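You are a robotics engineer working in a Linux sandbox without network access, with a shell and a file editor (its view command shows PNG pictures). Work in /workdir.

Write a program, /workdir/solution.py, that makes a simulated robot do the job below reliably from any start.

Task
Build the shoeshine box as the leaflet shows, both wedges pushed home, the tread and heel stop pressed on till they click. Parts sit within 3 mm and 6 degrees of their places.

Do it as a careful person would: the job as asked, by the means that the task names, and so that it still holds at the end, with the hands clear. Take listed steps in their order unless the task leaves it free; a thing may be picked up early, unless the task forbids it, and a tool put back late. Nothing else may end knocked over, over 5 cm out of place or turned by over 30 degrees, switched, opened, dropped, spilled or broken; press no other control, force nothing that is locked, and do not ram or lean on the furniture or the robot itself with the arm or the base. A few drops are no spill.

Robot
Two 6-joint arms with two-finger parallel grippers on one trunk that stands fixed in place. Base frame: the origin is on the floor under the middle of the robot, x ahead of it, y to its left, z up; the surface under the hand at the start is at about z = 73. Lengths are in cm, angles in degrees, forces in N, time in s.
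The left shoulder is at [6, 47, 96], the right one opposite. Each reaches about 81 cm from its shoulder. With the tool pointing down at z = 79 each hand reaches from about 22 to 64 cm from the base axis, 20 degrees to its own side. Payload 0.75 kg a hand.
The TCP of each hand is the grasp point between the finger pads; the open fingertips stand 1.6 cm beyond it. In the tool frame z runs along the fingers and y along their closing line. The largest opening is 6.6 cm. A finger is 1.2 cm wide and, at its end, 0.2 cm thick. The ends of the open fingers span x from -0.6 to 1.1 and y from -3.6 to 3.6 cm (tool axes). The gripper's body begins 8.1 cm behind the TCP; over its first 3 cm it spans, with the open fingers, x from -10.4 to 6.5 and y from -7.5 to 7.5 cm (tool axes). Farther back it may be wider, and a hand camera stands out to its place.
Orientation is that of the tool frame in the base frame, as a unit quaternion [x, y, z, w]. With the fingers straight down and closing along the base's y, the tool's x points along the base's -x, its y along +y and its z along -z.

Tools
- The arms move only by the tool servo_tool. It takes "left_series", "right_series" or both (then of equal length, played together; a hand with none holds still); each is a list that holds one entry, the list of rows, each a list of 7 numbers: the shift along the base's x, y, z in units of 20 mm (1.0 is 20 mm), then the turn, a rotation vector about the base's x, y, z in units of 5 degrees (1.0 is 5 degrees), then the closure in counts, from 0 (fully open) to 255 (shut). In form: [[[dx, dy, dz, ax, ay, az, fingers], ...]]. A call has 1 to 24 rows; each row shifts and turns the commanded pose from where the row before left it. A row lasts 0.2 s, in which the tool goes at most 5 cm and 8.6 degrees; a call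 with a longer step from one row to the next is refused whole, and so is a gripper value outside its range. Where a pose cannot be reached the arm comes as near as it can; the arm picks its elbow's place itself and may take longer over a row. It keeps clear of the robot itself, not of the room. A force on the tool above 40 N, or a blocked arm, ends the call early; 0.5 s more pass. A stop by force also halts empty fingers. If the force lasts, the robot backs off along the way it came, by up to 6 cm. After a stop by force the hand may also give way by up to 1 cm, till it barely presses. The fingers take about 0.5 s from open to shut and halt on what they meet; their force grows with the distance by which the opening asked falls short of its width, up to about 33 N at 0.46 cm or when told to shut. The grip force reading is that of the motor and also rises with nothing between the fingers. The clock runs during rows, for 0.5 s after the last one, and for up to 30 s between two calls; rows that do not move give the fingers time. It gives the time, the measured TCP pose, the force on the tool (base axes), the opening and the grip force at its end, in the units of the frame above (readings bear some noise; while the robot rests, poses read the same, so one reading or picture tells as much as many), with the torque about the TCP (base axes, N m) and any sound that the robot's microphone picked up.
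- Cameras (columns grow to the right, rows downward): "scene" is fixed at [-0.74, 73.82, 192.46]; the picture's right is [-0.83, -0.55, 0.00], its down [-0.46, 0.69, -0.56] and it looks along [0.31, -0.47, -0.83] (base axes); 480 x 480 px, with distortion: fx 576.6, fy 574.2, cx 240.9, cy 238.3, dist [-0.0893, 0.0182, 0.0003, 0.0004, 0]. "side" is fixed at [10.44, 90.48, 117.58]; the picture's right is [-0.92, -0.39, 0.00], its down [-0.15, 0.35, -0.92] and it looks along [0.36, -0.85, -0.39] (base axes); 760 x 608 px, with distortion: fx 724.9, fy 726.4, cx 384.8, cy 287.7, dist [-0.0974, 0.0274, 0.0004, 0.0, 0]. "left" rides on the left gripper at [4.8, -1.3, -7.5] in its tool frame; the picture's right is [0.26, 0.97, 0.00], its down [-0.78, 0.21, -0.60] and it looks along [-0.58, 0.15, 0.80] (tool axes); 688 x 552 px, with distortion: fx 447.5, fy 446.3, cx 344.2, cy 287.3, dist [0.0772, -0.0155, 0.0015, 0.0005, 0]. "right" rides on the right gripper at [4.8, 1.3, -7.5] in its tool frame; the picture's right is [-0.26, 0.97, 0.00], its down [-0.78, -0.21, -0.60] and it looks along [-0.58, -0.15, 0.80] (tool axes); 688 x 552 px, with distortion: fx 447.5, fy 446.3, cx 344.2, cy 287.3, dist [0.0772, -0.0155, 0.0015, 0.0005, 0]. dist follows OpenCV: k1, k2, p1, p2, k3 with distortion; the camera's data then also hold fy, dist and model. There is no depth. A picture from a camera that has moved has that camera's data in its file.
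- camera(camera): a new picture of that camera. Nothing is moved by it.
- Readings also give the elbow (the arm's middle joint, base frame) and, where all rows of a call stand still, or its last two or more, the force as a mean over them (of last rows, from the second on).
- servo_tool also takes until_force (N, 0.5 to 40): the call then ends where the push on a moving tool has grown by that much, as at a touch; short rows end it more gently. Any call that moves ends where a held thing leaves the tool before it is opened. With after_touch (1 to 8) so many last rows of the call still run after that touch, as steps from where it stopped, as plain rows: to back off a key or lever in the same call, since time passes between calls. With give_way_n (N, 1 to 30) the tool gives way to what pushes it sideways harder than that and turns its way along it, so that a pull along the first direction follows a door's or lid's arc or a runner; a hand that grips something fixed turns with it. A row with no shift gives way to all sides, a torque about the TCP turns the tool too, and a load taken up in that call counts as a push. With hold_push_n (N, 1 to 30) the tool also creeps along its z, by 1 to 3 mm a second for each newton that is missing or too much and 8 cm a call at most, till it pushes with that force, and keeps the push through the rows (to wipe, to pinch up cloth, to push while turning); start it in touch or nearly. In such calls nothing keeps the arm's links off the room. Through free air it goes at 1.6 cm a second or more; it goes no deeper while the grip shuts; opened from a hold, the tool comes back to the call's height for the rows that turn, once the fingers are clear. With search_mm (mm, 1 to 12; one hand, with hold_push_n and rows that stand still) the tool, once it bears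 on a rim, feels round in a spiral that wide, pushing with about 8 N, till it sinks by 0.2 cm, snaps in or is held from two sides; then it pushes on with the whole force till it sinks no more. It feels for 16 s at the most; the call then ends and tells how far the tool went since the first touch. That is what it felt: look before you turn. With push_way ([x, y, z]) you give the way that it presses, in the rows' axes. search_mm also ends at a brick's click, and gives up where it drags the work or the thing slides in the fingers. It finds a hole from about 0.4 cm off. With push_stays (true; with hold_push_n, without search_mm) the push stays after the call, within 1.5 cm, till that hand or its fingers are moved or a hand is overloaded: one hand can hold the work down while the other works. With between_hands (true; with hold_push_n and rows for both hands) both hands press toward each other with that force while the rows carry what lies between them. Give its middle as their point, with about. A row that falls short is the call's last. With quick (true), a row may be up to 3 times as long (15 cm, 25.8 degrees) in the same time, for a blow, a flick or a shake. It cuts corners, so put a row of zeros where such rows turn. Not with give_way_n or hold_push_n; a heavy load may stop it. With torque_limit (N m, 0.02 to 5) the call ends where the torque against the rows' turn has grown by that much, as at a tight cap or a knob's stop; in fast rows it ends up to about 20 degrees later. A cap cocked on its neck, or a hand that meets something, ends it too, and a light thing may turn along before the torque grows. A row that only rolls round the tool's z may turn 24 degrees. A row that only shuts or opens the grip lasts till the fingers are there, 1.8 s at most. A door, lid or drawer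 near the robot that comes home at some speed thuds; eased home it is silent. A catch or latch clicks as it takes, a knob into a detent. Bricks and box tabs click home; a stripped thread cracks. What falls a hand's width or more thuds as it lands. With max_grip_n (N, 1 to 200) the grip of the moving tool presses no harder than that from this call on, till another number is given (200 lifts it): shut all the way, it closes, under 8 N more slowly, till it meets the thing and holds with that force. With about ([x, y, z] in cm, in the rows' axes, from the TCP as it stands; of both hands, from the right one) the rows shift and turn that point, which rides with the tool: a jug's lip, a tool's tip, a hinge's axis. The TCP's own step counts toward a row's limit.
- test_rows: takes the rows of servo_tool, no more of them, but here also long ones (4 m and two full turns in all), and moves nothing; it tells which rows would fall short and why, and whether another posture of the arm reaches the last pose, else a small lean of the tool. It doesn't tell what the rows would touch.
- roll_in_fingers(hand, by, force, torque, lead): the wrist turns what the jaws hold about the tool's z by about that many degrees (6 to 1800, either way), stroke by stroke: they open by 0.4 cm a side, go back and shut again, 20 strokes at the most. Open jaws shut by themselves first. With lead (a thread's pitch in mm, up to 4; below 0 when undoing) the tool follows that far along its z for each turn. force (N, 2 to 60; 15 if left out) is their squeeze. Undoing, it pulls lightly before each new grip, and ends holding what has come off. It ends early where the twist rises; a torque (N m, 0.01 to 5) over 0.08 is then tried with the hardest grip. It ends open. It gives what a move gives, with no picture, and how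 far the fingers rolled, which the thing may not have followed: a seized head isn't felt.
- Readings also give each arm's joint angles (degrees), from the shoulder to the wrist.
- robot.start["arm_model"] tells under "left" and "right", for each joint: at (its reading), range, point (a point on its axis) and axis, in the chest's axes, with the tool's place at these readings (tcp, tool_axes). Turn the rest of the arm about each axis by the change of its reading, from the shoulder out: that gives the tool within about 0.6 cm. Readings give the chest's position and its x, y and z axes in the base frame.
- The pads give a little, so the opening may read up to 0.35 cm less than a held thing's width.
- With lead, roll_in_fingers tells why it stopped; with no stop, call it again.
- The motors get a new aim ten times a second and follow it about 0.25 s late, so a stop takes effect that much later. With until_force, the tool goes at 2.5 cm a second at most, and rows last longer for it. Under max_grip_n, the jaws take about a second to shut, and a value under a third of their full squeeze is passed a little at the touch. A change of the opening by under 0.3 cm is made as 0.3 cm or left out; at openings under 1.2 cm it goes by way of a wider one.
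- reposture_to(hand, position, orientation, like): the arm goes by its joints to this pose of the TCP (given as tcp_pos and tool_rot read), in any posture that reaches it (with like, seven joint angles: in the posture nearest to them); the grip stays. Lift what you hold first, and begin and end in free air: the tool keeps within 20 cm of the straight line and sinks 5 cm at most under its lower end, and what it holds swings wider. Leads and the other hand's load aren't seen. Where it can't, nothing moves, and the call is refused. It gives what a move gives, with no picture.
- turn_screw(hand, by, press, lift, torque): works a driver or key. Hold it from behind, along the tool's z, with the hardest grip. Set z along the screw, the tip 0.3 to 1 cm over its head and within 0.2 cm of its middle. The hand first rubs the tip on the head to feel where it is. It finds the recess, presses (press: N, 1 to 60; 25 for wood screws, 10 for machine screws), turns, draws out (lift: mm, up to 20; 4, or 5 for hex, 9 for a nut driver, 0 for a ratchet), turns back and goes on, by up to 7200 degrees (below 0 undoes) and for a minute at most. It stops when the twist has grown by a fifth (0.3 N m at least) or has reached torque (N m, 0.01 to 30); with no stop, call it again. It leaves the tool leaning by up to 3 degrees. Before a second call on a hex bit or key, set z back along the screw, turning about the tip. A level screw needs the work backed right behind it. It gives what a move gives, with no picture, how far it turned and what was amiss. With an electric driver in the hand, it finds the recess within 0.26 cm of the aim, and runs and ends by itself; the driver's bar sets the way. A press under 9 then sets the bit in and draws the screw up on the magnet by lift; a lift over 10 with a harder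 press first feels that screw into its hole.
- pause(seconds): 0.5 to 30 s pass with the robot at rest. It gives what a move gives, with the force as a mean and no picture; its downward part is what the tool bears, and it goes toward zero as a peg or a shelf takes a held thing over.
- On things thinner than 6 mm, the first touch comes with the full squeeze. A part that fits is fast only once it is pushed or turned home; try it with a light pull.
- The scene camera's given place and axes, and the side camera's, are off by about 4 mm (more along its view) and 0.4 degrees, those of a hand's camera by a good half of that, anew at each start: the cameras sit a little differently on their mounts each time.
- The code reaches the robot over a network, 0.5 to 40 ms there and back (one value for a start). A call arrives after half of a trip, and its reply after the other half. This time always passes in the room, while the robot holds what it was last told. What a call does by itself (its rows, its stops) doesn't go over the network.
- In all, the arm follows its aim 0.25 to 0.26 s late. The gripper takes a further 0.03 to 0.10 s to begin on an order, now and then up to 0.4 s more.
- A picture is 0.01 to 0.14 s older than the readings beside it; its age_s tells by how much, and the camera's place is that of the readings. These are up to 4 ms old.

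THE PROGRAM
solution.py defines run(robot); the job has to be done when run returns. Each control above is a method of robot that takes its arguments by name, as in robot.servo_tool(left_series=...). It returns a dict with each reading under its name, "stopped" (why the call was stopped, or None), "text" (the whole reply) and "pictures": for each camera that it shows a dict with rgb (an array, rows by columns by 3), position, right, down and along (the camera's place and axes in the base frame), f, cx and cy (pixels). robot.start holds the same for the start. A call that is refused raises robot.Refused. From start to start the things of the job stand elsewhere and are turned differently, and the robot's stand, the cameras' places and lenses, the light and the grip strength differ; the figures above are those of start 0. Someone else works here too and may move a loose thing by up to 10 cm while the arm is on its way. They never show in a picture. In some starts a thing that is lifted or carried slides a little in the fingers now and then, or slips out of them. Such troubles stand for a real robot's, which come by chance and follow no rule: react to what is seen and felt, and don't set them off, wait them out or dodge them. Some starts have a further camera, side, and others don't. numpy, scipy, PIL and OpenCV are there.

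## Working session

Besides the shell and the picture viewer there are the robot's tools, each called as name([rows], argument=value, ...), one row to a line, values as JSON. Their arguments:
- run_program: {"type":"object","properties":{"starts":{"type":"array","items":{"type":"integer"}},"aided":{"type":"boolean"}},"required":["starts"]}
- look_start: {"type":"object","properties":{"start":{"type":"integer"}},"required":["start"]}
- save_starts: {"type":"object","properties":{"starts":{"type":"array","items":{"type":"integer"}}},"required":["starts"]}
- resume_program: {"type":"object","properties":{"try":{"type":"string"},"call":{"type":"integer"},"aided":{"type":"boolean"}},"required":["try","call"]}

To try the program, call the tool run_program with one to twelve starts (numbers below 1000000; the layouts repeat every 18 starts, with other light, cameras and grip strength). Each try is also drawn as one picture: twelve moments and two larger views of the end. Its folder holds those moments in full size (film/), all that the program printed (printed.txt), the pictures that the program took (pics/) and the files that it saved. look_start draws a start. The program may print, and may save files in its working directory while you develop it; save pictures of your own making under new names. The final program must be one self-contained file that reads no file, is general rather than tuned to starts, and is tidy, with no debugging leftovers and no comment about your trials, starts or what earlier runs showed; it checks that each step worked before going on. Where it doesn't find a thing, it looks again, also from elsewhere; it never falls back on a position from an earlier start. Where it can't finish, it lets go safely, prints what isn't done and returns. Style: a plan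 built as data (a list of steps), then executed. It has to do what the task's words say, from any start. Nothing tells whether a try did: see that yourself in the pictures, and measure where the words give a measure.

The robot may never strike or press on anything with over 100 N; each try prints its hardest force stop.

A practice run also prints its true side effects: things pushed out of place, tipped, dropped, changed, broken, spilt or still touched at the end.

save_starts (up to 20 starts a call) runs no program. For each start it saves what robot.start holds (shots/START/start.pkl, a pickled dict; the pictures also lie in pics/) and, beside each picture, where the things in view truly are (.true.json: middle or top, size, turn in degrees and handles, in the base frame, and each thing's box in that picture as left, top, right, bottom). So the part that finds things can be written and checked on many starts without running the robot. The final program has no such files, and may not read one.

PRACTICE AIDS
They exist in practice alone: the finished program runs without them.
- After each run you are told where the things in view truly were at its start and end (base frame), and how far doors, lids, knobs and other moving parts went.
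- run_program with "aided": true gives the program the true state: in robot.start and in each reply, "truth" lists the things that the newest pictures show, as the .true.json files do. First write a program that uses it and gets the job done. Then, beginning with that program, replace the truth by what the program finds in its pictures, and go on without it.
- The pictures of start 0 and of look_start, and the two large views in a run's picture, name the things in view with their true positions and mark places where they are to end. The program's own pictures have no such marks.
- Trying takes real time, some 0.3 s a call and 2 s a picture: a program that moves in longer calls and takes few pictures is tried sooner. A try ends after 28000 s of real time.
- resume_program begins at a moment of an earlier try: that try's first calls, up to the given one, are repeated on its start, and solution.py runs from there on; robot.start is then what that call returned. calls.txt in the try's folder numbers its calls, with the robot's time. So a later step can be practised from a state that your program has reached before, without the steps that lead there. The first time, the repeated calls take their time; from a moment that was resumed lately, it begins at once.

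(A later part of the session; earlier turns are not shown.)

View /tmp/a.png

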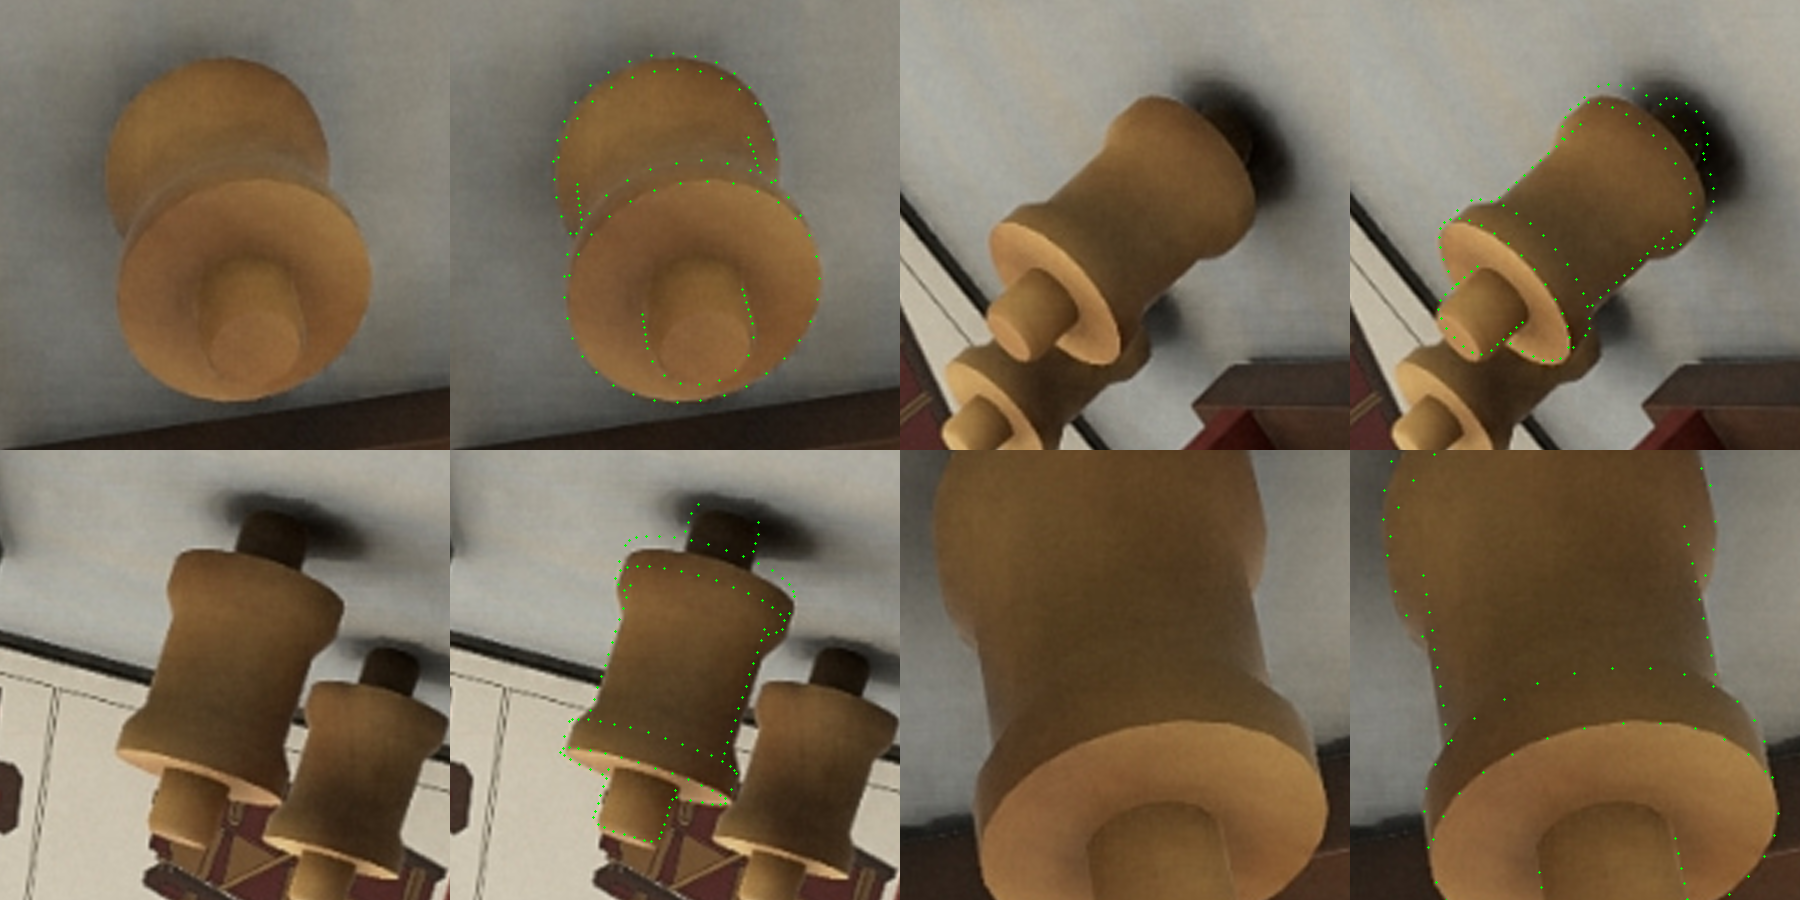

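```bash
cd /workdir; cat > /tmp/p2.py <<'E'
exec(open('/workdir/dev/lab.py').read())
shop,label=restore('runs/017_start17/ck1068.pkl')
V=runviews('017_start17',shop.rig.calibration,994)
P=shop.scene.of(PILLAR)
p=min(P,key=lambda p:abs(p.middle[1]+14.93))
ims=[]
for k in (1053,1055):
    v=V[k]; c=p.middle.copy(); side=unit(np.cross(Z,c-v.eye))
    print(v.eye-c)
    s=100; u=np.arange(-2.2,2.2,1/s); z=np.arange(79.2,72.4,-1/s)
    G=c*(1,1,0)+u[None,:,None]*side+z[:,None,None]*Z
    im=sample(v.rgb,v.project(G.reshape(-1,3))[0].reshape(len(z),len(u),2))[...,::-1]
    im=(255*(im/255)**0.7).astype(np.uint8).copy()
    for zz in np.arange(73,79,0.5):
        y=int((79.2-zz)*s); cv2.line(im,(0,y),(25,y),(0,255,0)); cv2.line(im,(415,y),(440,y),(0,255,0)); cv2.putText(im,'%.1f'%(zz-73),(0,y-2),0,0.45,(0,0,255))
        for uu in np.arange(-1.5,1.6,0.3): cv2.circle(im,(int((uu+2.2)*s),y),1,(0,255,0),-1)
    ims.append(im)
sheet(ims,2,1.6)
E
python /tmp/p2.py | cut -c1-260; grep -h -A12 '"pillar"' shots/3/pics/000_scene.true.json | tr -d ' \n' | cut -c1-600
```

```text
[-19.91  -7.11  10.94]
[-23.29   0.05   4.96]
{"time_s":0.0,"things":[{"name":"boxfloor","centre":[56.7,-2.0,73.8],"size":[28.0,16.0,1.7],"yaw":-91.0,"tilt":0,"foot_top_z":[73.0,74.7],"box":[174,181,268,249]},{"name":"redsideboard","centre":[42.9,28.6,77.3],"size":[28.0,0.9,7.0],"yaw":-100.0,"tilt":0,"foot_top_z":[73.8,80.8],"box":[122,149,149,205]},{"name":"redsideboard","centre":[48.2,27.7,77.3],"size":[28.0,0.9,7.0],"yaw":-100.0,"tilt":0,"foot_top_z":[73.8,80.8],"box":[137,142,165,201]},{"name":"divider","centre":[53.6,26.7,77.3],"size":[16.0,0.9,7.0],"yaw":-100.0,"tilt":0,"foot_top_z":[73.8,80.8],"box":[156,147,175,187]},{"name":"divi
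```

View /tmp/a.png

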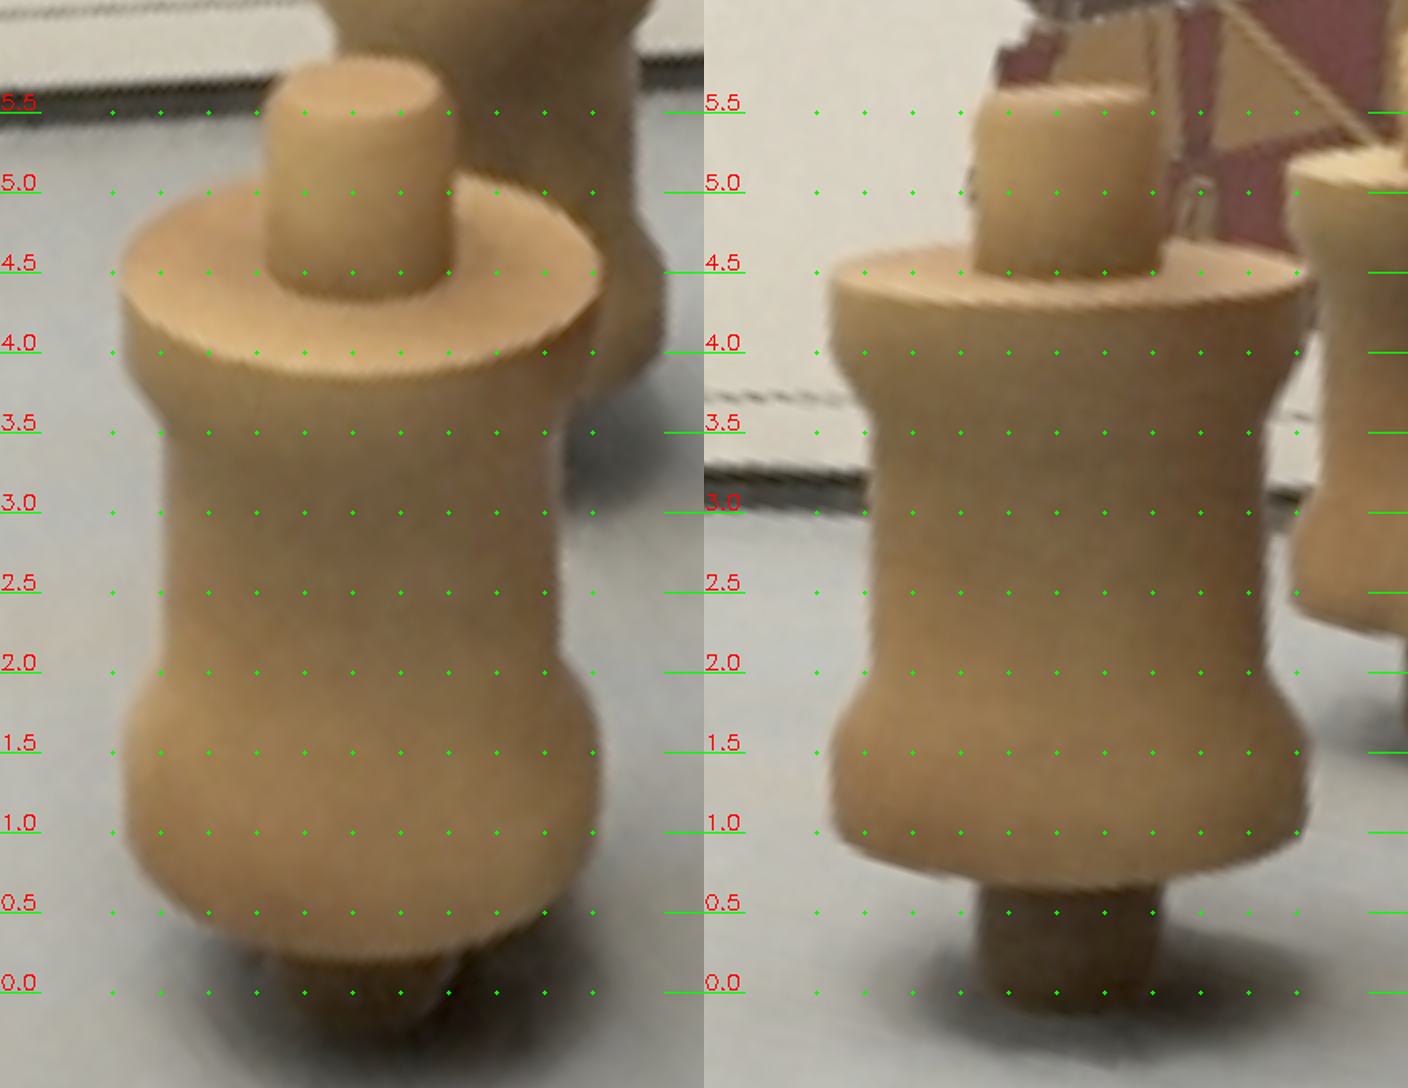

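```bash
cd /workdir; grep -h -B4 "closed" runs/01[1-7]*/out.txt | grep "grasp \(left\|right\)\|closed" | awk '/grasp/{g=$3" "$4" "$5" "$6" "$7" "$8" "$9" "$10" "$11} /closed/{print g, "|", $3,$4; g=""}' | cut -c1-150
```

```text
right heel stop 0.17 4.0 [-0.03 0.01 -1. ] | 3.89 4.0
right tread 0.04 4.4 [-0. -0. -1.] [ 0. | 3.42 4.4
right tread 0.04 4.4 [-0. -0. -1.] [ 0. | 3.46 4.4
 | 1.82 1.84
left end board 3.9 3.0 [ 0.61 0.04 -0.79] | 2.93 3.0
left end board 0.0 1.2 [-0. 0. -1.] [ | 1.18 1.2
left side board 1.29 0.9 [-0.03 0.38 -0.92] [-0.01 | 0.84 0.9
left side board 0.61 0.9 [-0.02 0.26 -0.97] [-0.01 | 0.84 0.9
right heel stop 0.64 4.0 [ 0.02 0.01 -1. | 3.91 4.0
right wedge 3.36 1.0 [-0. -0.01 -1. ] [ | 0.9 1.0
left wedge 6.17 1.0 [-0.12 -0.48 -0.87] [ 0. | 0.9 1.0
right wedge 3.58 1.0 [ 0.01 0. -1. ] | 0.9 1.0
 | 1.84 1.84
 | 1.84 1.84
left end board 4.9 3.0 [ 0.61 -0.04 -0.79] | 2.94 3.0
left end board 0.0 3.0 [ 0. -0. -1.] | 2.94 3.0
left side board 0.96 0.9 [ 0.02 0.38 -0.92] | 0.83 0.9
left side board 2.06 0.9 [ 0.02 0.38 -0.92] | 0.83 0.9
left divider 1.51 0.9 [-0.03 -0.38 -0.92] [ 0.38 | 0.81 0.9
left divider 1.13 0.9 [ 0.01 0.13 -0.99] [ | 0.81 0.9
left bridge 1.38 5.5 [ 0.01 -0.26 -0.97] [ | 5.45 5.5
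left wedge 4.45 1.0 [-0. 0.13 -0.99] [ 0.01 | 0.9 1.0
right wedge 6.03 1.0 [ 0.5 0.01 -0.87] [-0.04 | 0.9 1.0
right heel stop 0.15 4.0 [-0.02 0.01 -1. ] | 3.89 4.0
right tread 2.99 4.4 [ 0.58 0.06 -0.81] [ | 3.4 4.4
 | 1.84 1.84
 | 1.84 1.84
left end board 6.2 3.0 [ 0.58 -0.17 -0.79] | 2.94 3.0
left end board 0.0 3.0 [ 0. -0. -1.] | 2.94 3.0
left side board 1.51 0.9 [ 0.14 0.48 -0.87] | 0.81 0.9
left side board 0.89 0.9 [ 0.07 0.25 -0.97] | 0.81 0.9
left divider 1.9 0.9 [-0.11 -0.37 -0.92] [ 0.38 | 0.81 0.9
left divider 1.12 0.9 [ 0.04 0.12 -0.99] [ | 0.81 0.9
left bridge 2.54 5.5 [ 0.02 -0.26 -0.97] [ | 5.43 5.5
right wedge 5.14 1.0 [-0.05 -0.25 -0.97] [ 0. | 0.89 1.0
left wedge 3.8 1.0 [ 0. -0.13 -0.99] [ | 0.89 1.0
right wedge 4.97 1.0 [-0.09 0.09 -0.99] [ 0. | 0.89 1.0
 | 0.9 1.0
 | 0.9 1.0
right pillar 1.79 3.0 [-0.11 0.6 -0.79] [ 0.26 | 2.53 3.0
```

```bash
cd /workdir; python - <<'E'
import re
def sub(f,a,b,c=1):
    s=open(f).read(); assert a in s,(f,a); open(f,'w').write(s.replace(a,b) if c==0 else s.replace(a,b,c))
f='src/10_parts.py'
sub(f,'''radius=0.0, spacing=0.35):''','''radius=0.0, spacing=0.35, sharp=(True, True)):''')
sub(f,'''        self.low, self.high, self.pose, self.radius, self.spacing = low, high, pose, radius, spacing
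''','''        self.low, self.high, self.pose, self.radius, self.spacing, self.sharp = low, high, pose, radius, spacing, sharp
''')
sub(f,'''normal, Z, True)''','''normal, Z, self.sharp[1])''')
sub(f,'''normal, -Z, True)''','''normal, -Z, self.sharp[0])''')
sub(f,'''    peg(1.2, -1.0, 4.6), Prism([disc(2.4, sides=24)], 0.5, 3.1, spacing=0.2),
    Prism([disc(3.0, sides=32)], 0, 0.5), Prism([disc(3.0, sides=32)], 3.1, 3.6)],''','''    peg(1.2, -1.1, 4.5), Prism([disc(2.48, sides=24)], 0.8, 2.6, spacing=0.2, sharp=(False, False)),
    Prism([disc(3.0, sides=32)], 0, 0.5, sharp=(True, False)), Prism([disc(3.0, sides=32)], 2.9, 3.4, sharp=(False, True))],''')
f='src/40_planning.py'
sub(f,'''nipping(Y, 3.0, (0, 0, 2.6), 0.9) + nipping(Y, 3.0, (0, 0, 3.2), 0.7, 1)''','''nipping(Y, 3.0, (0, 0, 2.2), 0.9) + nipping(Y, 3.0, (0, 0, 2.9), 0.7, 1)''')
sub('src/50_workshop.py','SQUASH = {TREAD: 1.5}','SQUASH = {TREAD: 1.5, PILLAR: 0.75}')
f='src/60_assembly.py'
sub(f,'at(0, 0, 20.1)','at(0, 0, 19.9)'); sub(f,'21.3','21.1',0)
sub(f,'[(0, 0, 0)], 3.0, 1.0)','[(0, 0, 0)], 3.1, 1.1)'); sub(f,'(-5, 0, 0.5)], 3.0, 1.0)','(-5, 0, 0.5)], 3.1, 1.1)')
E
cat > /tmp/ed.py <<'E'
def sub(f,a,b,c=1):
    import glob
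    f=glob.glob('/workdir/src/'+f+'*')[0] if '/' not in f else f
    s=open(f).read(); assert a in s,(f,a); open(f,'w').write(s.replace(a,b) if c==0 else s.replace(a,b,c))
E
cat > /tmp/p1.py <<'E'
exec(open('/workdir/dev/lab.py').read())
shop,label=restore('runs/017_start17/ck1068.pkl')
V=runviews('017_start17',shop.rig.calibration,994)
P=shop.scene.of(PILLAR); 
for p in P:
    vs=[V[k] for k in (1050,1053,1055)]
    f=find(vs,shop.white,lying_ways(PILLAR),shop.scene.but(p),True,[p]); print(f[0].middle)
E
python /tmp/p1.py | cut -c1-260; bash dev/b.sh "RESUME=('017_start17',1047)\nPATIENCE=1"
```

```text
   0    hint pillar 0.49 [-0.01  0.05  0.14]
   0    found pillar 0.6 [ 47.7  -14.93  75.81] [-0. -0.  1.]
[ 47.7  -14.93  75.81]
   0    hint pillar 0.61 [-0.08  0.05  0.16]
   0    found pillar 0.65 [ 53.62 -11.72  75.83] [-0.  0.  1.]
[ 53.62 -11.72  75.83]
```

resume_program(try="017_start17", call=1047, aided=true)

```text
start 17: the program ran to its end; ended at 3021 s after 402 calls; force stops 0; side effects: none; picture: runs/018_start17/film.png
truly, at the start (base frame, cm): box floor middle [45.2, 8.3, 73.8], turned 102.0 degrees; red side board middle [24.9, 36.9, 77.3], turned -94.0 degrees; red side board middle [30.3, 36.5, 77.3], turned -94.0 degrees; divider middle [35.7, 36.2, 77.3], turned -94.0 degrees; divider middle [41.1, 35.8, 77.3], turned -94.0 degrees; end board middle [46.5, 35.4, 83.2], turned -94.0 degrees; end board middle [51.8, 35.1, 83.2], turned -94.0 degrees; bridge board middle [26.1, -1.1, 73.7], turned -88.0 degrees; red wedge middle [44.5, -10.3, 73.8], turned -175.0 degrees; pillar middle [48.0, -15.3, 75.8], turned -39.0 degrees; red wedge middle [33.3, -12.0, 73.8], turned 76.0 degrees; pillar middle [53.9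, -12.1, 75.8], turned -167.0 degrees; footrest middle [27.0, -31.5, 73.6], turned -90.0 degrees; brass heel stop middle [32.9, -17.8, 73.7], turned 74.0 degrees; rubber tread middle [25.9, -23.7, 74.6], turned 63.0 degrees; board stand middle [38.4, 36.0, 74.6], turned -94.0 degrees
truly, at the end (base frame, cm): box floor middle [42.5, 3.2, 73.8], turned 94.0 degrees; red side board middle [36.4, 2.7, 78.2], turned 94.0 degrees; red side board middle [48.8, 3.6, 78.2], turned 94.0 degrees; divider middle [42.3, 6.9, 78.2], turned -176.0 degrees; divider middle [42.8, -0.6, 78.2], turned 4.0 degrees; end board middle [41.7, 14.6, 83.0], turned 4.0 degrees; end board middle [43.4, -8.2, 83.0], turned -176.0 degrees; bridge board middle [42.6, 3.2, 88.9], turned -86.0 degrees; red wedge middle [43.5, -8.3, 90.4], turned -86.0 degrees; pillar middle [42.3, 8.3, 91.3], turned -63.0 degrees; red wedge middle [41.7, 14.8, 90.4], turned 95.0 degrees; pillar middle [43.0, -1.7, 91.3], turned 129.0 degrees; footrest middle [42.7, 3.3, 93.6], turned 94.0 degrees; brass heel stop middle [43.3, -4.3, 94.6], turned -86.0 degrees; rubber tread middle [42.3, 8.3, 94.4], turned 95.0 degrees; timer knob middle [29.5, 58.0, 73.9], turned -40.0 degrees
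```

```bash
cd /workdir; bash dev/show.sh 018_start17 0 "  seen" 200
```

```text
1048 ==== checkpoint put in the pillar no. 1 clock 2214.5 cpu 1
1056    found pillar 0.63 [ 47.71 -14.94  75.81] [-0. -0.  1.]
1056  grasp right pillar 1.77 3.0 [ 0.02  0.61 -0.79] [ 0.26  0.55 -0.79] [ 56.52  41.74  60.86   4.09  39.54 -10.66]
1094   mouth 1.5 [ 0.02 -0.    0.  ]
1095   pecked 0.45 [-0.07  0.08  0.  ] [-5.9, -7.2, -3.0]
1096   pushed 0.02 [ 0.15 -0.07  0.  ] [5.0, 5.6, 0.4] []
1105  MISFIT pillar [ 0.06 -0.08  0.  ] [ 0.08  0.06 -0.36]
1105 ==== checkpoint put in the pillar no. 2 clock 2335.3 cpu 15
1115    found pillar 0.69 [ 53.69 -11.73  75.82] [ 0. -0.  1.]
1115  grasp right pillar 1.29 3.0 [ 0.04  0.38 -0.92] [ 0.36  0.13 -0.92] [  57.23   35.91   66.51  -19.18   59.26 -135.23]
1148   mouth 1.74 [ 0.05 -0.02  0.  ]
1149   pecked 1.1 [ 0.26 -0.15  0.  ] [2.4, 4.9, 3.8]
1155   mouth 1.5 [ 0.03 -0.01  0.  ]
1156   pecked 0.42 [0.05 0.01 0.  ] [9.2, 13.9, 1.4]
1157   pushed 0.02 [ 0.06 -0.    0.  ] [-0.6, -0.7, 0.1] []
1166  MISFIT pillar [-0.01  0.05 -0.  ] [-0.13  0.15  0.1 ]
1166 ==== checkpoint put in the footrest clock 2462.6 cpu 27
1166 move aside tread [ 25.7  -23.49  74.47]
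1175    found tread 0.7 [ 25.69 -23.47  74.52] [-0.21 -0.13  0.97]
1175  direct inf stop 6.87 [24.26 -1.07 73.77]
1175  grasp right tread 1.1 4.4 [-0.04 -0.36 -0.93] [-0.13  0.01 -0.99] [66.08 46.16 79.81  4.35 55.95 68.43]
1208  grasp right footrest 4.3 4.0 [-0.   -0.5  -0.86] [-0.03  0.5  -0.87] [ 47.68  40.42  55.93  19.99  63.06 128.78]
1250   mouth 1.6 [ 0.03  0.07 -0.    0.03  0.05  0.  ]
1251   pecked 0.69 [ 0.01  0.09  0.01  0.01  0.11 -0.01] [-5.9, -6.1, -4.2]
1252   pushed 0.02 [ 0.03 -0.05  0.03  0.03 -0.04 -0.03] [0.9, 0.8, -1.2] []
1261  MISFIT footrest [-0.02  0.   -0.01 -0.02  0.01 -0.  ] [-0.38  0.02 -0.07]
1261 ==== checkpoint put in the tread clock 2652.9 cpu 39
1273    found tread 0.8 [24.43 -0.93 73.72] [-0.  0.  1.]
1273  grasp left tread 2.92 4.4 [-0.13  0.01 -0.99] [ 0.01 -0.13 -0.99] [ 43.55  30.9   63.88  10.05  78.1  -37.45]
1319   mouth 1.35 [-0.13 -0.01 -0.01 -0.13 -0.02  0.01]
1320   pecked 0.74 [-0.22 -0.   -0.03 -0.22 -0.01  0.03] [9.6, -9.5, 9.9]
1329   mouth 1.15 [ 0.04  0.02  0.01  0.04  0.02 -0.01]
1330   pecked 0.41 [-0.   -0.04 -0.   -0.   -0.03  0.  ] [6.8, -7.3, 2.1]
1331   pushed 0.09 [-0.05 -0.02 -0.01 -0.05 -0.03  0.01] [-3.0, 4.0, -1.8] []
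1332   pushed 0.09 [-0.05 -0.04 -0.01 -0.05 -0.05  0.01] [11.1, -11.1, 5.4] []
1333   pushed 0.12 [-0.05 -0.05 -0.01 -0.05 -0.06  0.01] [-3.3, 3.7, 0.0] []
1342  MISFIT tread [ 0.07  0.    0.09  0.07 -0.    0.11] [0.03 0.24 0.09]
1342 ==== checkpoint put in the heel stop clock 2811.8 cpu 50
1349    found heel stop 0.71 [ 34.31 -18.98  73.65] [ 0.02  1.   -0.08]
1349  grasp right heel stop 5.87 4.0 [-0.32  0.12 -0.94] [-0.07  0.96 -0.26] [  31.07   30.02   97.49   89.71   58.09 -122.15]
1380   mouth 1.43 [-0.06  0.01 -0.01 -0.06  0.02  0.01]
1381   pecked 0.28 [-0.18 -0.1  -0.   -0.18 -0.09  0.  ] [4.3, 2.7, -0.5]
1382   pushed 0.11 [-0.23 -0.1  -0.01 -0.23 -0.09  0.01] [7.7, 4.4, -0.2] []
1383   pushed 0.12 [-0.22 -0.08 -0.   -0.22 -0.07  0.  ] [4.2, 2.2, 0.4] []
1384   pushed 0.11 [-0.23 -0.08 -0.01 -0.23 -0.07  0.01] [4.5, 2.3, 1.6] []
1394  MISFIT heel stop [-0.26 -0.1   0.09 -0.26 -0.09  0.08] [-1.71 -0.3  -0.05]
1394 ==== checkpoint press on the tread and the heel stop clock 2908.2 cpu 58
press on the tread and the heel stop: no fingertip gets at the tread
1396 Traceback (most recent call last):
    step.do(shop)
    raise Trouble(f"no fingertip gets at the {part.kind.name}")
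<run_path>.Trouble: no fingertip gets at the tread

1396 ==== checkpoint press on the tread and the heel stop clock 2915.7 cpu 59
1449    stock [('side board', np.float64(0.88), 458), ('side board', np.float64(0.85), 337), ('divider', np.float64(0.92), 280), ('divider', np.float64(0.93), 314), ('end board', np.float64(0.79), 240
1449    stock []
1449 ==== checkpoint press on the tread and the heel stop clock 3020.7 cpu 65
press on the tread and the heel stop: no fingertip gets at the tread
1449 Traceback (most recent call last):
    step.do(shop)
    raise Trouble(f"no fingertip gets at the {part.kind.name}")
<run_path>.Trouble: no fingertip gets at the tread

1449 ==== checkpoint end clock 3020.7 cpu 66
NOT DONE ['press on the tread and the heel stop']
```

View /workdir/runs/018_start17/film.png

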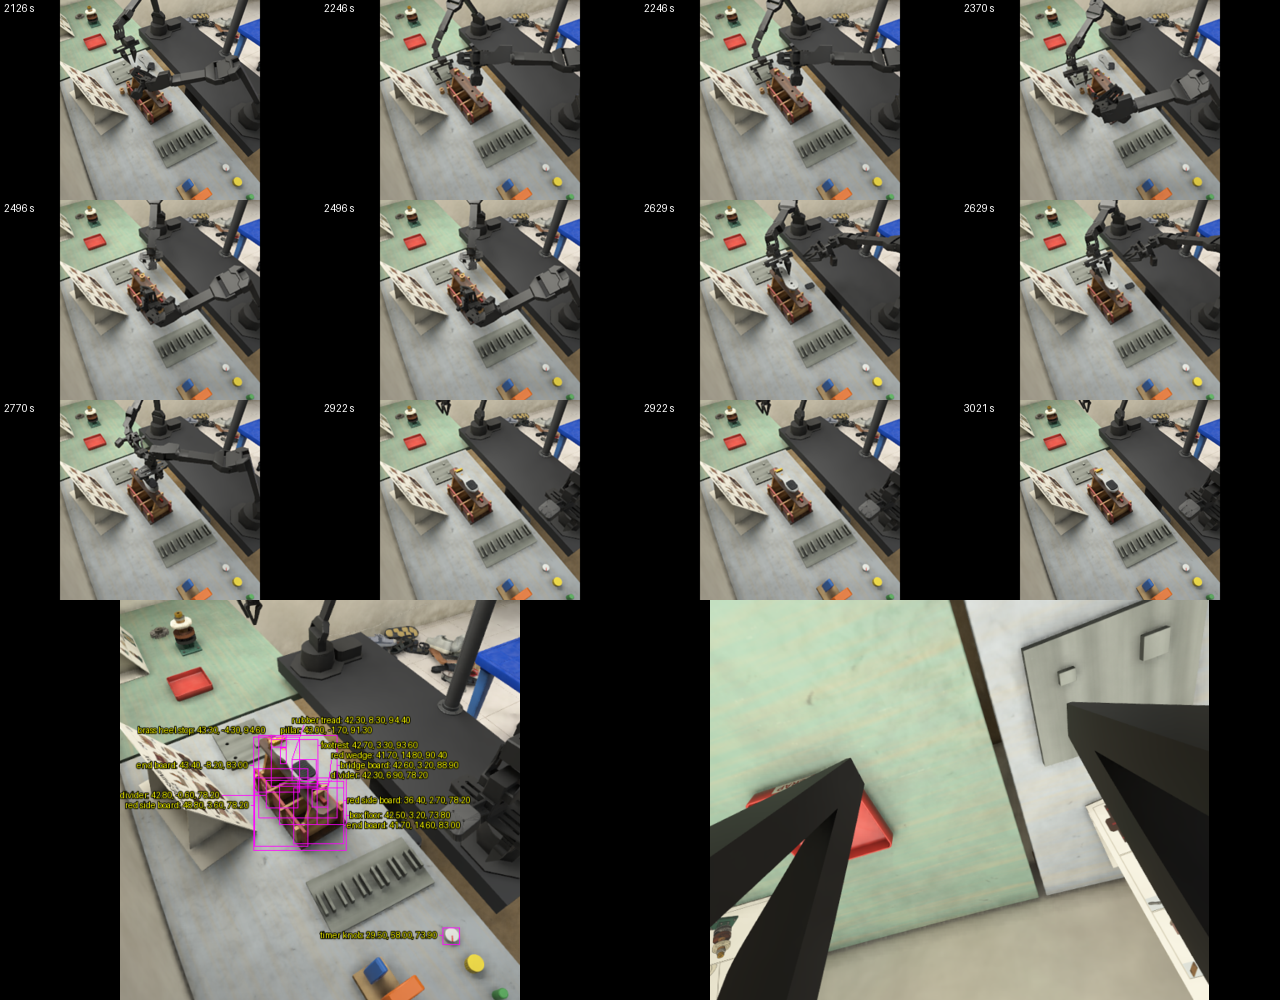

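```bash
cd /workdir; ls runs/018_start17 runs/018_start17/film | head -50 | tr '\n' ' '; cat > /tmp/p3.py <<'E'
exec(open('/workdir/dev/lab.py').read())
L=readlog('runs/018_start17/log.pkl')
from collections import Counter
print(Counter(k for n,kw,r in L for k in r if not k.startswith(('left_','right_'))))
print(L[1333-1047][2].get('text','')[:900])
shop,label=restore('runs/018_start17/ck1394.pkl')
for arm,part in zip(shop.arms,left_to_right(shop.built(TREAD,HEEL))):
    print(arm.side,part.kind.name,part.middle, best_poke(shop.scene, arm, part, carry(part.pose, TOPS[part.kind]), -Z, 1.0)[0])
im=cv2.imread('runs/018_start17/film.png')[700:880,200:400]
cv2.imwrite('/tmp/a.png',cv2.resize(im,None,fx=5,fy=5,interpolation=cv2.INTER_CUBIC))
E
python /tmp/p3.py | cut -c1-400
```

```text
runs/018_start17: calls.txt ck1048.pkl ck1105.pkl ck1166.pkl ck1261.pkl ck1342.pkl ck1394.pkl ck1396.pkl ck1449.pkl film film.png log.pkl out.txt pics printed.txt solution.py  runs/018_start17/film: 00_2126s.png 01_2246s.png 02_2246s.png 03_2370s.png 04_2496s.png 05_2496s.png 06_2629s.png 07_2629s.png 08_2770s.png 09_2922s.png 10_2922s.png 11_3021s.png Counter({'stopped': 403, 'truth': 403, 'pictures': 403, 'text': 282, 'clock': 282, 'chest position': 282, 'chest axes': 282, "right joints allow a turn about the tool's z of": 178, 'taken': 122, "left joints allow a turn about the tool's z of": 102, 'arm_model': 1})
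clock: 2801.4
left_tcp_pos: [42.12, 7.89, 96.55]
left_tool_rot: [0.634, 0.765, -0.088, 0.065]
left_wrist_force: [-3.3, 3.7, 0.0]
left_torque: [0.2, 0.08, 0.01]
left_opening: 4.3
left_finger_force: 27.9
left_joint angles: [43.7, 30.6, 0.0, 64.6, 9.7, 76.7, -37.3]
left_elbow: [20.67, 32.91, 118.8]
right_tcp_pos: [35.1, -5.04, 96.88]
right_tool_rot: [-0.124, 0.838, 0.512, 0.143]
right_wrist_force: [2.8, 1.5, -1.0]
right_torque: [0.11, 0.06, 0.13]
right_opening: 6.6
right_finger_force: 0.1
right_joint angles: [41.9, 12.7, 0.0, 115.0, 96.9, 36.5, -53.3]
right_elbow: [15.19, -38.71, 124.0]
left joints allow a turn about the tool's z of: [130.0, -210.0]
chest position: [-0.01, -0.01, 96.0]
chest axes: [[1.0, 0.0, 0.0], [0.0, 1.0, 0.0], [0.0, 0.0, 1.0]]
left tread [41.93  8.71 94.27] inf
right heel stop [43.   -3.87 94.6 ] 0.9585276630879964
```

View /tmp/a.png

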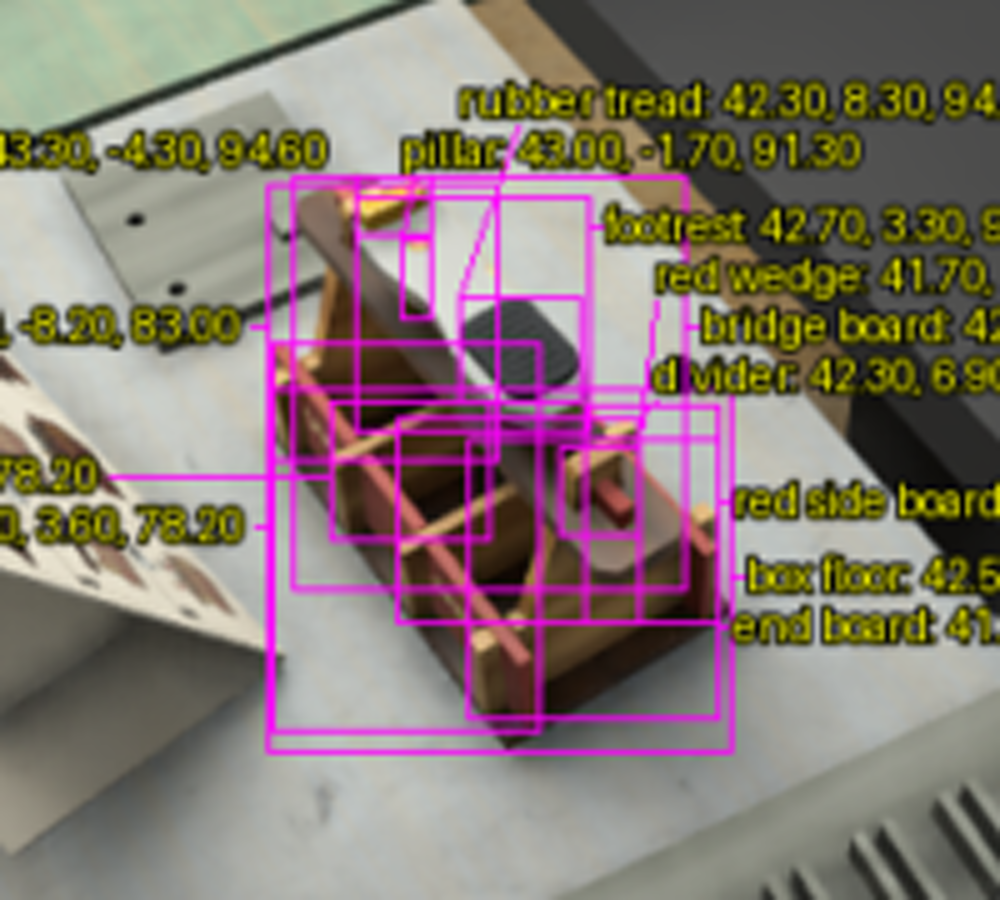

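```bash
cd /workdir; python - <<'E'
exec(open('/tmp/ed.py').read())
sub('65','-Z, 1.0, obstacle)','-Z, 0.3, obstacle)')
sub('30','''        self.heard += [line for line in self.reply["text"].split("truth")[0].splitlines() if any(w in line for w in ("sound", "hear", "click", "thud"))]
''','''        self.heard += [line for line in self.reply["text"].split("truth")[0].splitlines() if not line.startswith(("left", "right", "clock", "chest", "taken"))]
''')
E
grep closed runs/018_start17/out.txt; bash dev/b.sh "RESUME=('018_start17',1394)\nPATIENCE=0"
```

```text
1065   closed 2.51 3.0 [ 0.05  0.04 -0.    0.09 -0.08  0.01]
1124   closed 2.48 3.0 [-0.02  0.03  0.03 -0.04 -0.17  0.02]
1185   closed 3.56 4.4 [-0.11 -0.01  0.1   0.09  0.08  0.06]
1216   closed 4.05 4.0 [-0.03  0.06 -0.05  0.16  0.1   0.12]
1284   closed 3.47 4.4 [-0.02 -0.06 -0.16 -0.22  0.05 -0.33]
1358   closed 3.91 4.0 [ 0.02  0.02  0.07  0.05 -0.25 -0.07]
```

resume_program(try="018_start17", call=1394, aided=true)

```text
start 17: the program ran to its end; ended at 3006 s after 46 calls; force stops 0; side effects: none; picture: runs/019_start17/film.png
truly, at the start (base frame, cm): box floor middle [45.2, 8.3, 73.8], turned 102.0 degrees; red side board middle [24.9, 36.9, 77.3], turned -94.0 degrees; red side board middle [30.3, 36.5, 77.3], turned -94.0 degrees; divider middle [35.7, 36.2, 77.3], turned -94.0 degrees; divider middle [41.1, 35.8, 77.3], turned -94.0 degrees; end board middle [46.5, 35.4, 83.2], turned -94.0 degrees; end board middle [51.8, 35.1, 83.2], turned -94.0 degrees; bridge board middle [26.1, -1.1, 73.7], turned -88.0 degrees; red wedge middle [44.5, -10.3, 73.8], turned -175.0 degrees; pillar middle [48.0, -15.3, 75.8], turned -39.0 degrees; red wedge middle [33.3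, -12.0, 73.8], turned 76.0 degrees; pillar middle [53.9, -12.1, 75.8], turned -167.0 degrees; footrest middle [27.0, -31.5, 73.6], turned -90.0 degrees; brass heel stop middle [32.9, -17.8, 73.7], turned 74.0 degrees; rubber tread middle [25.9, -23.7, 74.6], turned 63.0 degrees; board stand middle [38.4, 36.0, 74.6], turned -94.0 degrees
truly, at the end (base frame, cm): box floor middle [42.5, 3.2, 73.8], turned 94.0 degrees; red side board middle [36.4, 2.7, 78.2], turned 94.0 degrees; red side board middle [48.8, 3.6, 78.2], turned 94.0 degrees; divider middle [42.3, 6.9, 78.2], turned -176.0 degrees; divider middle [42.8, -0.6, 78.2], turned 4.0 degrees; end board middle [41.7, 14.6, 83.0], turned 4.0 degrees; end board middle [43.4, -8.3, 83.0], turned -176.0 degrees; bridge board middle [42.6, 3.2, 88.9], turned -86.0 degrees; red wedge middle [43.5, -8.4, 90.4], turned -86.0 degrees; pillar middle [42.3, 8.2, 91.3], turned -63.0 degrees; red wedge middle [41.7, 14.8, 90.4], turned 95.0 degrees; pillar middle [43.0, -1.8, 91.3], turned 129.0 degrees; footrest middle [42.7, 3.2, 93.6], turned 94.0 degrees; brass heel stop middle [43.2, -4.3, 94.5], turned -87.0 degrees; rubber tread middle [42.3, 8.2, 94.2], turned 95.0 degrees; timer knob middle [29.5, 58.0, 73.9], turned -40.0 degrees
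```

```bash
cd /workdir; bash dev/show.sh 019_start17 0 "  seen" 330 | sed 's/array//g; s/np.float64//g; s/  */ /g'
```

```text
1395 ==== checkpoint press on the tread and the heel stop clock 2909.5 cpu 1
1397 poke left [ 0.13 -0.22 -0.97] [ 0.01 0.97 -0.22] [43.49 23.24 75.97 9.29 64.86 47.91]
1399 poke right [ 0.2 0.17 -0.97] [-0.02 0.99 0.17] [51.42 33.16 59.63 -6.63 71.44 53.11]
1408 lean 5 [(0.1), (-0.02)] [([-0.07, 0.04, -0.1 ]), ([-0.06, -0.09, 0.02])] [[-1.0, 1.5, 4.6], [6.2, 8.3, 6.9]] [] None
1409 lean 10 [(0.14), (0.06)] [([-0.08, -0.01, -0.14]), ([-0.12, -0.12, -0.06])] [[0.7, -0.9, 10.9], [0.1, 0.5, 6.2]] [] None
1410 lean 15 [(0.19), (0.08)] [([-0.11, -0.06, -0.19]), ([-0.16, -0.18, -0.08])] [[-5.8, 6.0, 9.4], [-8.4, -10.8, 4.9]] [] None
1411 lean 20 [(0.25), (0.11)] [([-0.1 , -0.06, -0.25]), ([-0.12, -0.18, -0.11])] [[-7.5, 7.4, 13.4], [-7.6, -9.6, 10.4]] [] None
1412 lean 24 [(0.32), (0.09)] [([-0.09, -0.06, -0.32]), ([-0.16, -0.13, -0.09])] [[-5.5, 4.4, 17.2], [-8.0, -9.7, 12.9]] ['heard: snap'] None
1413 lean 28 [(0.33), (0.16)] [([-0.1 , -0.1 , -0.33]), ([-0.1 , -0.19, -0.16])] [[-2.9, 2.9, 23.6], [-0.9, -0.2, 18.1]] ['heard: snap', 'heard: snap'] None
1414 lean 28 [(0.33), (0.18)] [([-0.1 , -0.12, -0.33]), ([-0.09, -0.2 , -0.18])] [[1.9, -0.7, 24.4], [2.0, 2.0, 19.9]] ['heard: snap', 'heard: snap'] None
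1415 lean 31 [(0.34), (0.19)] [([-0.07, -0.12, -0.34]), ([-0.06, -0.21, -0.19])] [[0.8, -1.0, 25.2], [0.3, 0.3, 21.8]] ['heard: snap', 'heard: snap'] None
1416 lean 31 [(0.34), (0.19)] [([-0.07, -0.12, -0.34]), ([-0.06, -0.21, -0.19])] [[5.2, -6.0, 29.2], [2.7, 3.5, 24.3]] ['heard: snap', 'heard: snap'] None
1417 lean 31 [(0.34), (0.19)] [([-0.07, -0.12, -0.34]), ([-0.06, -0.21, -0.19])] [[5.3, -5.2, 29.2], [2.0, 3.0, 24.0]] ['heard: snap', 'heard: snap'] None
1430 MISFIT tread [ 0.08 0.1 0.01 0.09 -0. -0.03] [-0.45 -0.65 1.34]
1437 MISFIT heel stop [-0.13 -0.06 -0.02 -0.13 -0.03 -0.02] [-3.17 0.09 -0.52]
1437 ==== checkpoint end clock 2993.7 cpu 4
NOT DONE []
```

```bash
cd /workdir; python - <<'E'
exec(open('/workdir/dev/lab.py').read())
L=readlog('runs/019_start17/log.pkl')
for n,kw,r in L:
    if 'heard' in r: print(repr(r['heard']))
L=readlog('runs/015_start9/log.pkl')
for i,(n,kw,r) in enumerate(L):
    if 444<=i<=450 or 'heard' in r: print(i,n,r.get('clock'),r.get('left_tcp_pos'),r.get('left_opening'),r.get('left_finger_force'),r.get('stopped'),r.get('heard'),len(kw.get('left_series',[[]])[0]))
E
df -h /workdir | tail -1; du -sh runs/016_start17 runs/016_start17/pics runs; cat dev/logw.py dev/build.py
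```

```text
'snap'
'snap'
/dev/vda        252G  3.3G   78G   5% /
249M	runs/016_start17
1.5G	runs
import pickle, sys, time
cv2.setNumThreads(1); np.set_printoptions(precision=2,suppress=True,linewidth=200)
class Log:
    def __init__(s,robot):
        s.robot=robot; s.start=robot.start; s.Refused=robot.Refused; s.f=open('log.pkl','wb'); s.n=0; s.truth={}
        s.put('start',{},robot.start)
    def put(s,name,kw,r):
        r=dict(r)
        for t in r.get('truth',[]): s.truth.setdefault((t['name'],tuple(np.round(np.array(t['centre'])/1.0))),t)
        if name=='camera': r.pop('text',None)
        r['pictures']={c:{k:(v if k!='rgb' else cv2.imencode('.jpg',v[...,::-1],[cv2.IMWRITE_JPEG_QUALITY,97,cv2.IMWRITE_JPEG_SAMPLING_FACTOR,cv2.IMWRITE_JPEG_SAMPLING_FACTOR_444])[1]) for k,v in p.items()} for c,p in r['pictures'].items()}
        pickle.dump((name,kw,r),s.f); s.f.flush()
    def __getattr__(s,name):
        def call(**kw):
            r=getattr(s.robot,name)(**kw); s.n+=1; s.put(name,kw,r); return r
        return call
import glob, sys
src=''.join(open(f).read() for f in sorted(glob.glob('/workdir/src/*.py')))
for extra in sys.argv[1:]: src+='\n\n'+open(extra).read()
open('/workdir/solution.py','w').write(src); compile(src,'solution.py','exec')
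```

```bash
cd /workdir; ls runs/015_start9 | head -30 | tr '\n' ' '; sed -n '440,452p' runs/015_start9/calls.txt | cut -c1-200; python - <<'E'
exec(open('/workdir/dev/lab.py').read())
L=readlog('runs/015_start9/log.pkl'); print(len(L))
for i,(n,kw,r) in enumerate(L):
    if r.get('stopped') or 'heard' in r:
        for j in range(i-4,i+1):
            n,kw,r=L[j]; print(j,n,r.get('clock'),r.get('left_tcp_pos'),r.get('left_opening'),r.get('left_finger_force'),r.get('stopped'),r.get('heard'),len(kw.get('left_series',[[]])[0]))
E
```

```text
calls.txt ck115.pkl ck181.pkl ck289.pkl ck353.pkl ck424.pkl ck453.pkl ck507.pkl film film.png log.pkl out.txt pics printed.txt solution.py 440 991.6 s servo_tool
441 993.0 s servo_tool
442 994.5 s servo_tool
443 995.6 s servo_tool
444 997.4 s servo_tool
445 999.5 s servo_tool
446 1005.0 s servo_tool
447 1010.3 s servo_tool
448 1011.6 s servo_tool
449 1013.9 s servo_tool
450 1019.3 s servo_tool
451 1024.7 s servo_tool
452 1030.0 s servo_tool
394
331 servo_tool 999.5 [30.36, 39.02, 84.03] 0.84 31.7 None None 8
332 servo_tool 1005.0 [30.32, 39.05, 84.06] 0.84 32.4 None None 0
333 servo_tool 1010.3 [30.31, 39.06, 84.07] 0.84 31.9 None None 0
334 servo_tool 1011.6 [30.31, 39.06, 84.08] 0.84 32.1 None None 0
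335 servo_tool 1013.9 [28.68, 38.75, 91.2] 0.0 24.8 stopped in row 6 (left hand): the held thing left the tool; the commanded pose is now the measured one None 24
```

```bash
cd /workdir; python - <<'E'
exec(open('/tmp/ed.py').read())
import re
sub('00','import copy\nimport itertools\nfrom dataclasses import dataclass, field','import copy\nimport itertools\nfrom contextlib import suppress\nfrom dataclasses import dataclass, field, replace')
s=open('src/30_motion.py').read()
s=re.sub(r'        self.heard \+= .*\n','        self.snaps += str(self.reply.get("heard")).count("snap")\n        note("  heard", self.reply["heard"]) if self.reply.get("heard") else None\n',s).replace('self.reply, self.heard = robot.start, []','self.reply, self.snaps = robot.start, 0')
open('src/30_motion.py','w').write(s)
sub('25','Thing(thing.kind, motion @ thing.pose, thing.seat)','replace(thing, pose=motion @ thing.pose)')
sub('60',', self.rig.heard[-1:])',')')
sub('65',' rig.heard[-2:],','')
sub('65','''    heard = len(rig.heard)
''','')
sub('65','(5, 10, 15, 20, 24, 28, 28, 31, 31, 31), lambda: False)','(5, 10, 15, 20, 24, 28, 28, 31, 31, 34, 34), lambda: rig.snaps >= len(parts))')
sub('65','''        part.home = misfit(shop, part)[:, 2].max() < 0.2
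''','''        part.home = misfit(shop, part)[:, 2].mean() < (0.2 if rig.snaps >= len(parts) else 0.03)
''')
sub('60','''    Insertion(shop, arm, seat).run()
    misfit(shop, part)
''','''    Insertion(shop, arm, seat).run()
    if not sits(kind, misfit(shop, part)) and not sits(kind, misfit(shop, part, 3)):
        part.seat = None
        raise Trouble(f"the {kind.name} does not sit right")


def adopt(shop):
    """Counts those loose parts to the box that have fallen into their seats."""
    for kind, joint in JOINTS.items():
        for seat, part in itertools.product(SEATS[kind], shop.loose(kind)):
            if len(shop.built(joint.onto)) == joint.onto.count and not seated(shop, seat) and part.seat is None:
                goal = target(shop, kind, seat)
                pose = min(part.pose @ kind.twins, key=lambda twin: apart(twin, goal)[1])
                if all(arm.held is not part for arm in shop.arms) and apart(pose, goal)[1] < 10 and sits(kind, beside(kind, pose, goal)):
                    part.pose, part.seat = pose, seat
''')
sub('60','''    off = (carry(part.pose, joint.touches) - carry(goal, joint.touches)) @ goal[:3, :3]
''','''    off = beside(part.kind, part.pose, goal)
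''')
sub('60','''def seated(shop, seat):''','''def beside(kind, pose, goal):
    """How far each touch of a part lies from its place, in the part's axes."""
    return (carry(pose, JOINTS[kind].touches) - carry(goal, JOINTS[kind].touches)) @ goal[:3, :3]


def sits(kind, off):
    joint = JOINTS[kind]
    return (np.abs(off) < 0.35 + np.abs(joint.way) * (joint.rest + joint.spare - 0.35)).all()


def seated(shop, seat):''')
sub('60','''        there = carry(drawn_back(self.kind, self.goal, self.left), self.joint.touches)
        return (carry(self.part.pose, self.joint.touches) - there) @ self.goal[:3, :3]
''','''        return beside(self.kind, self.part.pose, drawn_back(self.kind, self.goal, self.left))
''')
sub('60','swept, beside = table_plan','swept, now = table_plan'); sub('60','beside(part.skin).min() - 0.3','now(part.skin).min() - 0.3')
sub('55','''def best_rake(''','''def put_away(shop, arm):
    """Sets down what an arm holds, on the best free place that it reaches with the grasp that it has."""
    part, scene = arm.held, shop.scene
    places, cramped = free_places(shop, part)
    poses, cramped = (places[:, None] @ part.kind.twins).reshape(-1, 4, 4), np.repeat(cramped, len(part.kind.twins))
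    held = [replace(arm.grip, pose=inverse(arm.grasp))]
    costs = hold_costs(scene, arm, held, poses, [])[:, 0] + cramped + np.linalg.norm(poses[:, :3, 3] - part.middle, axis=1) / 10
    some = np.argsort(costs)[:100]
    costs = costs[some] + hold_costs(scene, arm, held, poses[some], [], scene.but(part))[:, 0]
    if np.isinf(costs.min(initial=np.inf)):
        raise Trouble(f"there is no place to put the {part.kind.name} down")
    shop.set_down(arm, poses[some[costs.argmin()]])


def best_rake(''')
sub('70','''                shop.take_stock()
''','''                shop.take_stock()
                adopt(shop)
''')
sub('70','''def run(robot):
    shop = Workshop(robot)
    execute(shop)
    for arm in shop.arms:
        shop.park(arm)
''','''def withdraw(shop):
    """Puts down whatever is still held, and takes the hands away."""
    for arm in shop.arms:
        with suppress(Trouble):
            if arm.held and not arm.slipped:
                put_away(shop, arm)
        with suppress(Trouble):
            shop.park(arm)


def run(robot):
    shop = Workshop(robot)
    try:
        execute(shop)
    finally:
        withdraw(shop)
''')
sub('dev/main.py','for arm in shop.arms: shop.park(arm)','withdraw(shop)')
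sub('dev/main.py',"print('NOT DONE',","import resource; print('rss',resource.getrusage(0).ru_maxrss//1024,'NOT DONE',")
E
bash dev/b.sh "PATIENCE=2"; free -m | head -2
```

```text
               total        used        free      shared  buff/cache   available
Mem:            3984         339        3525          13         345        3645
```

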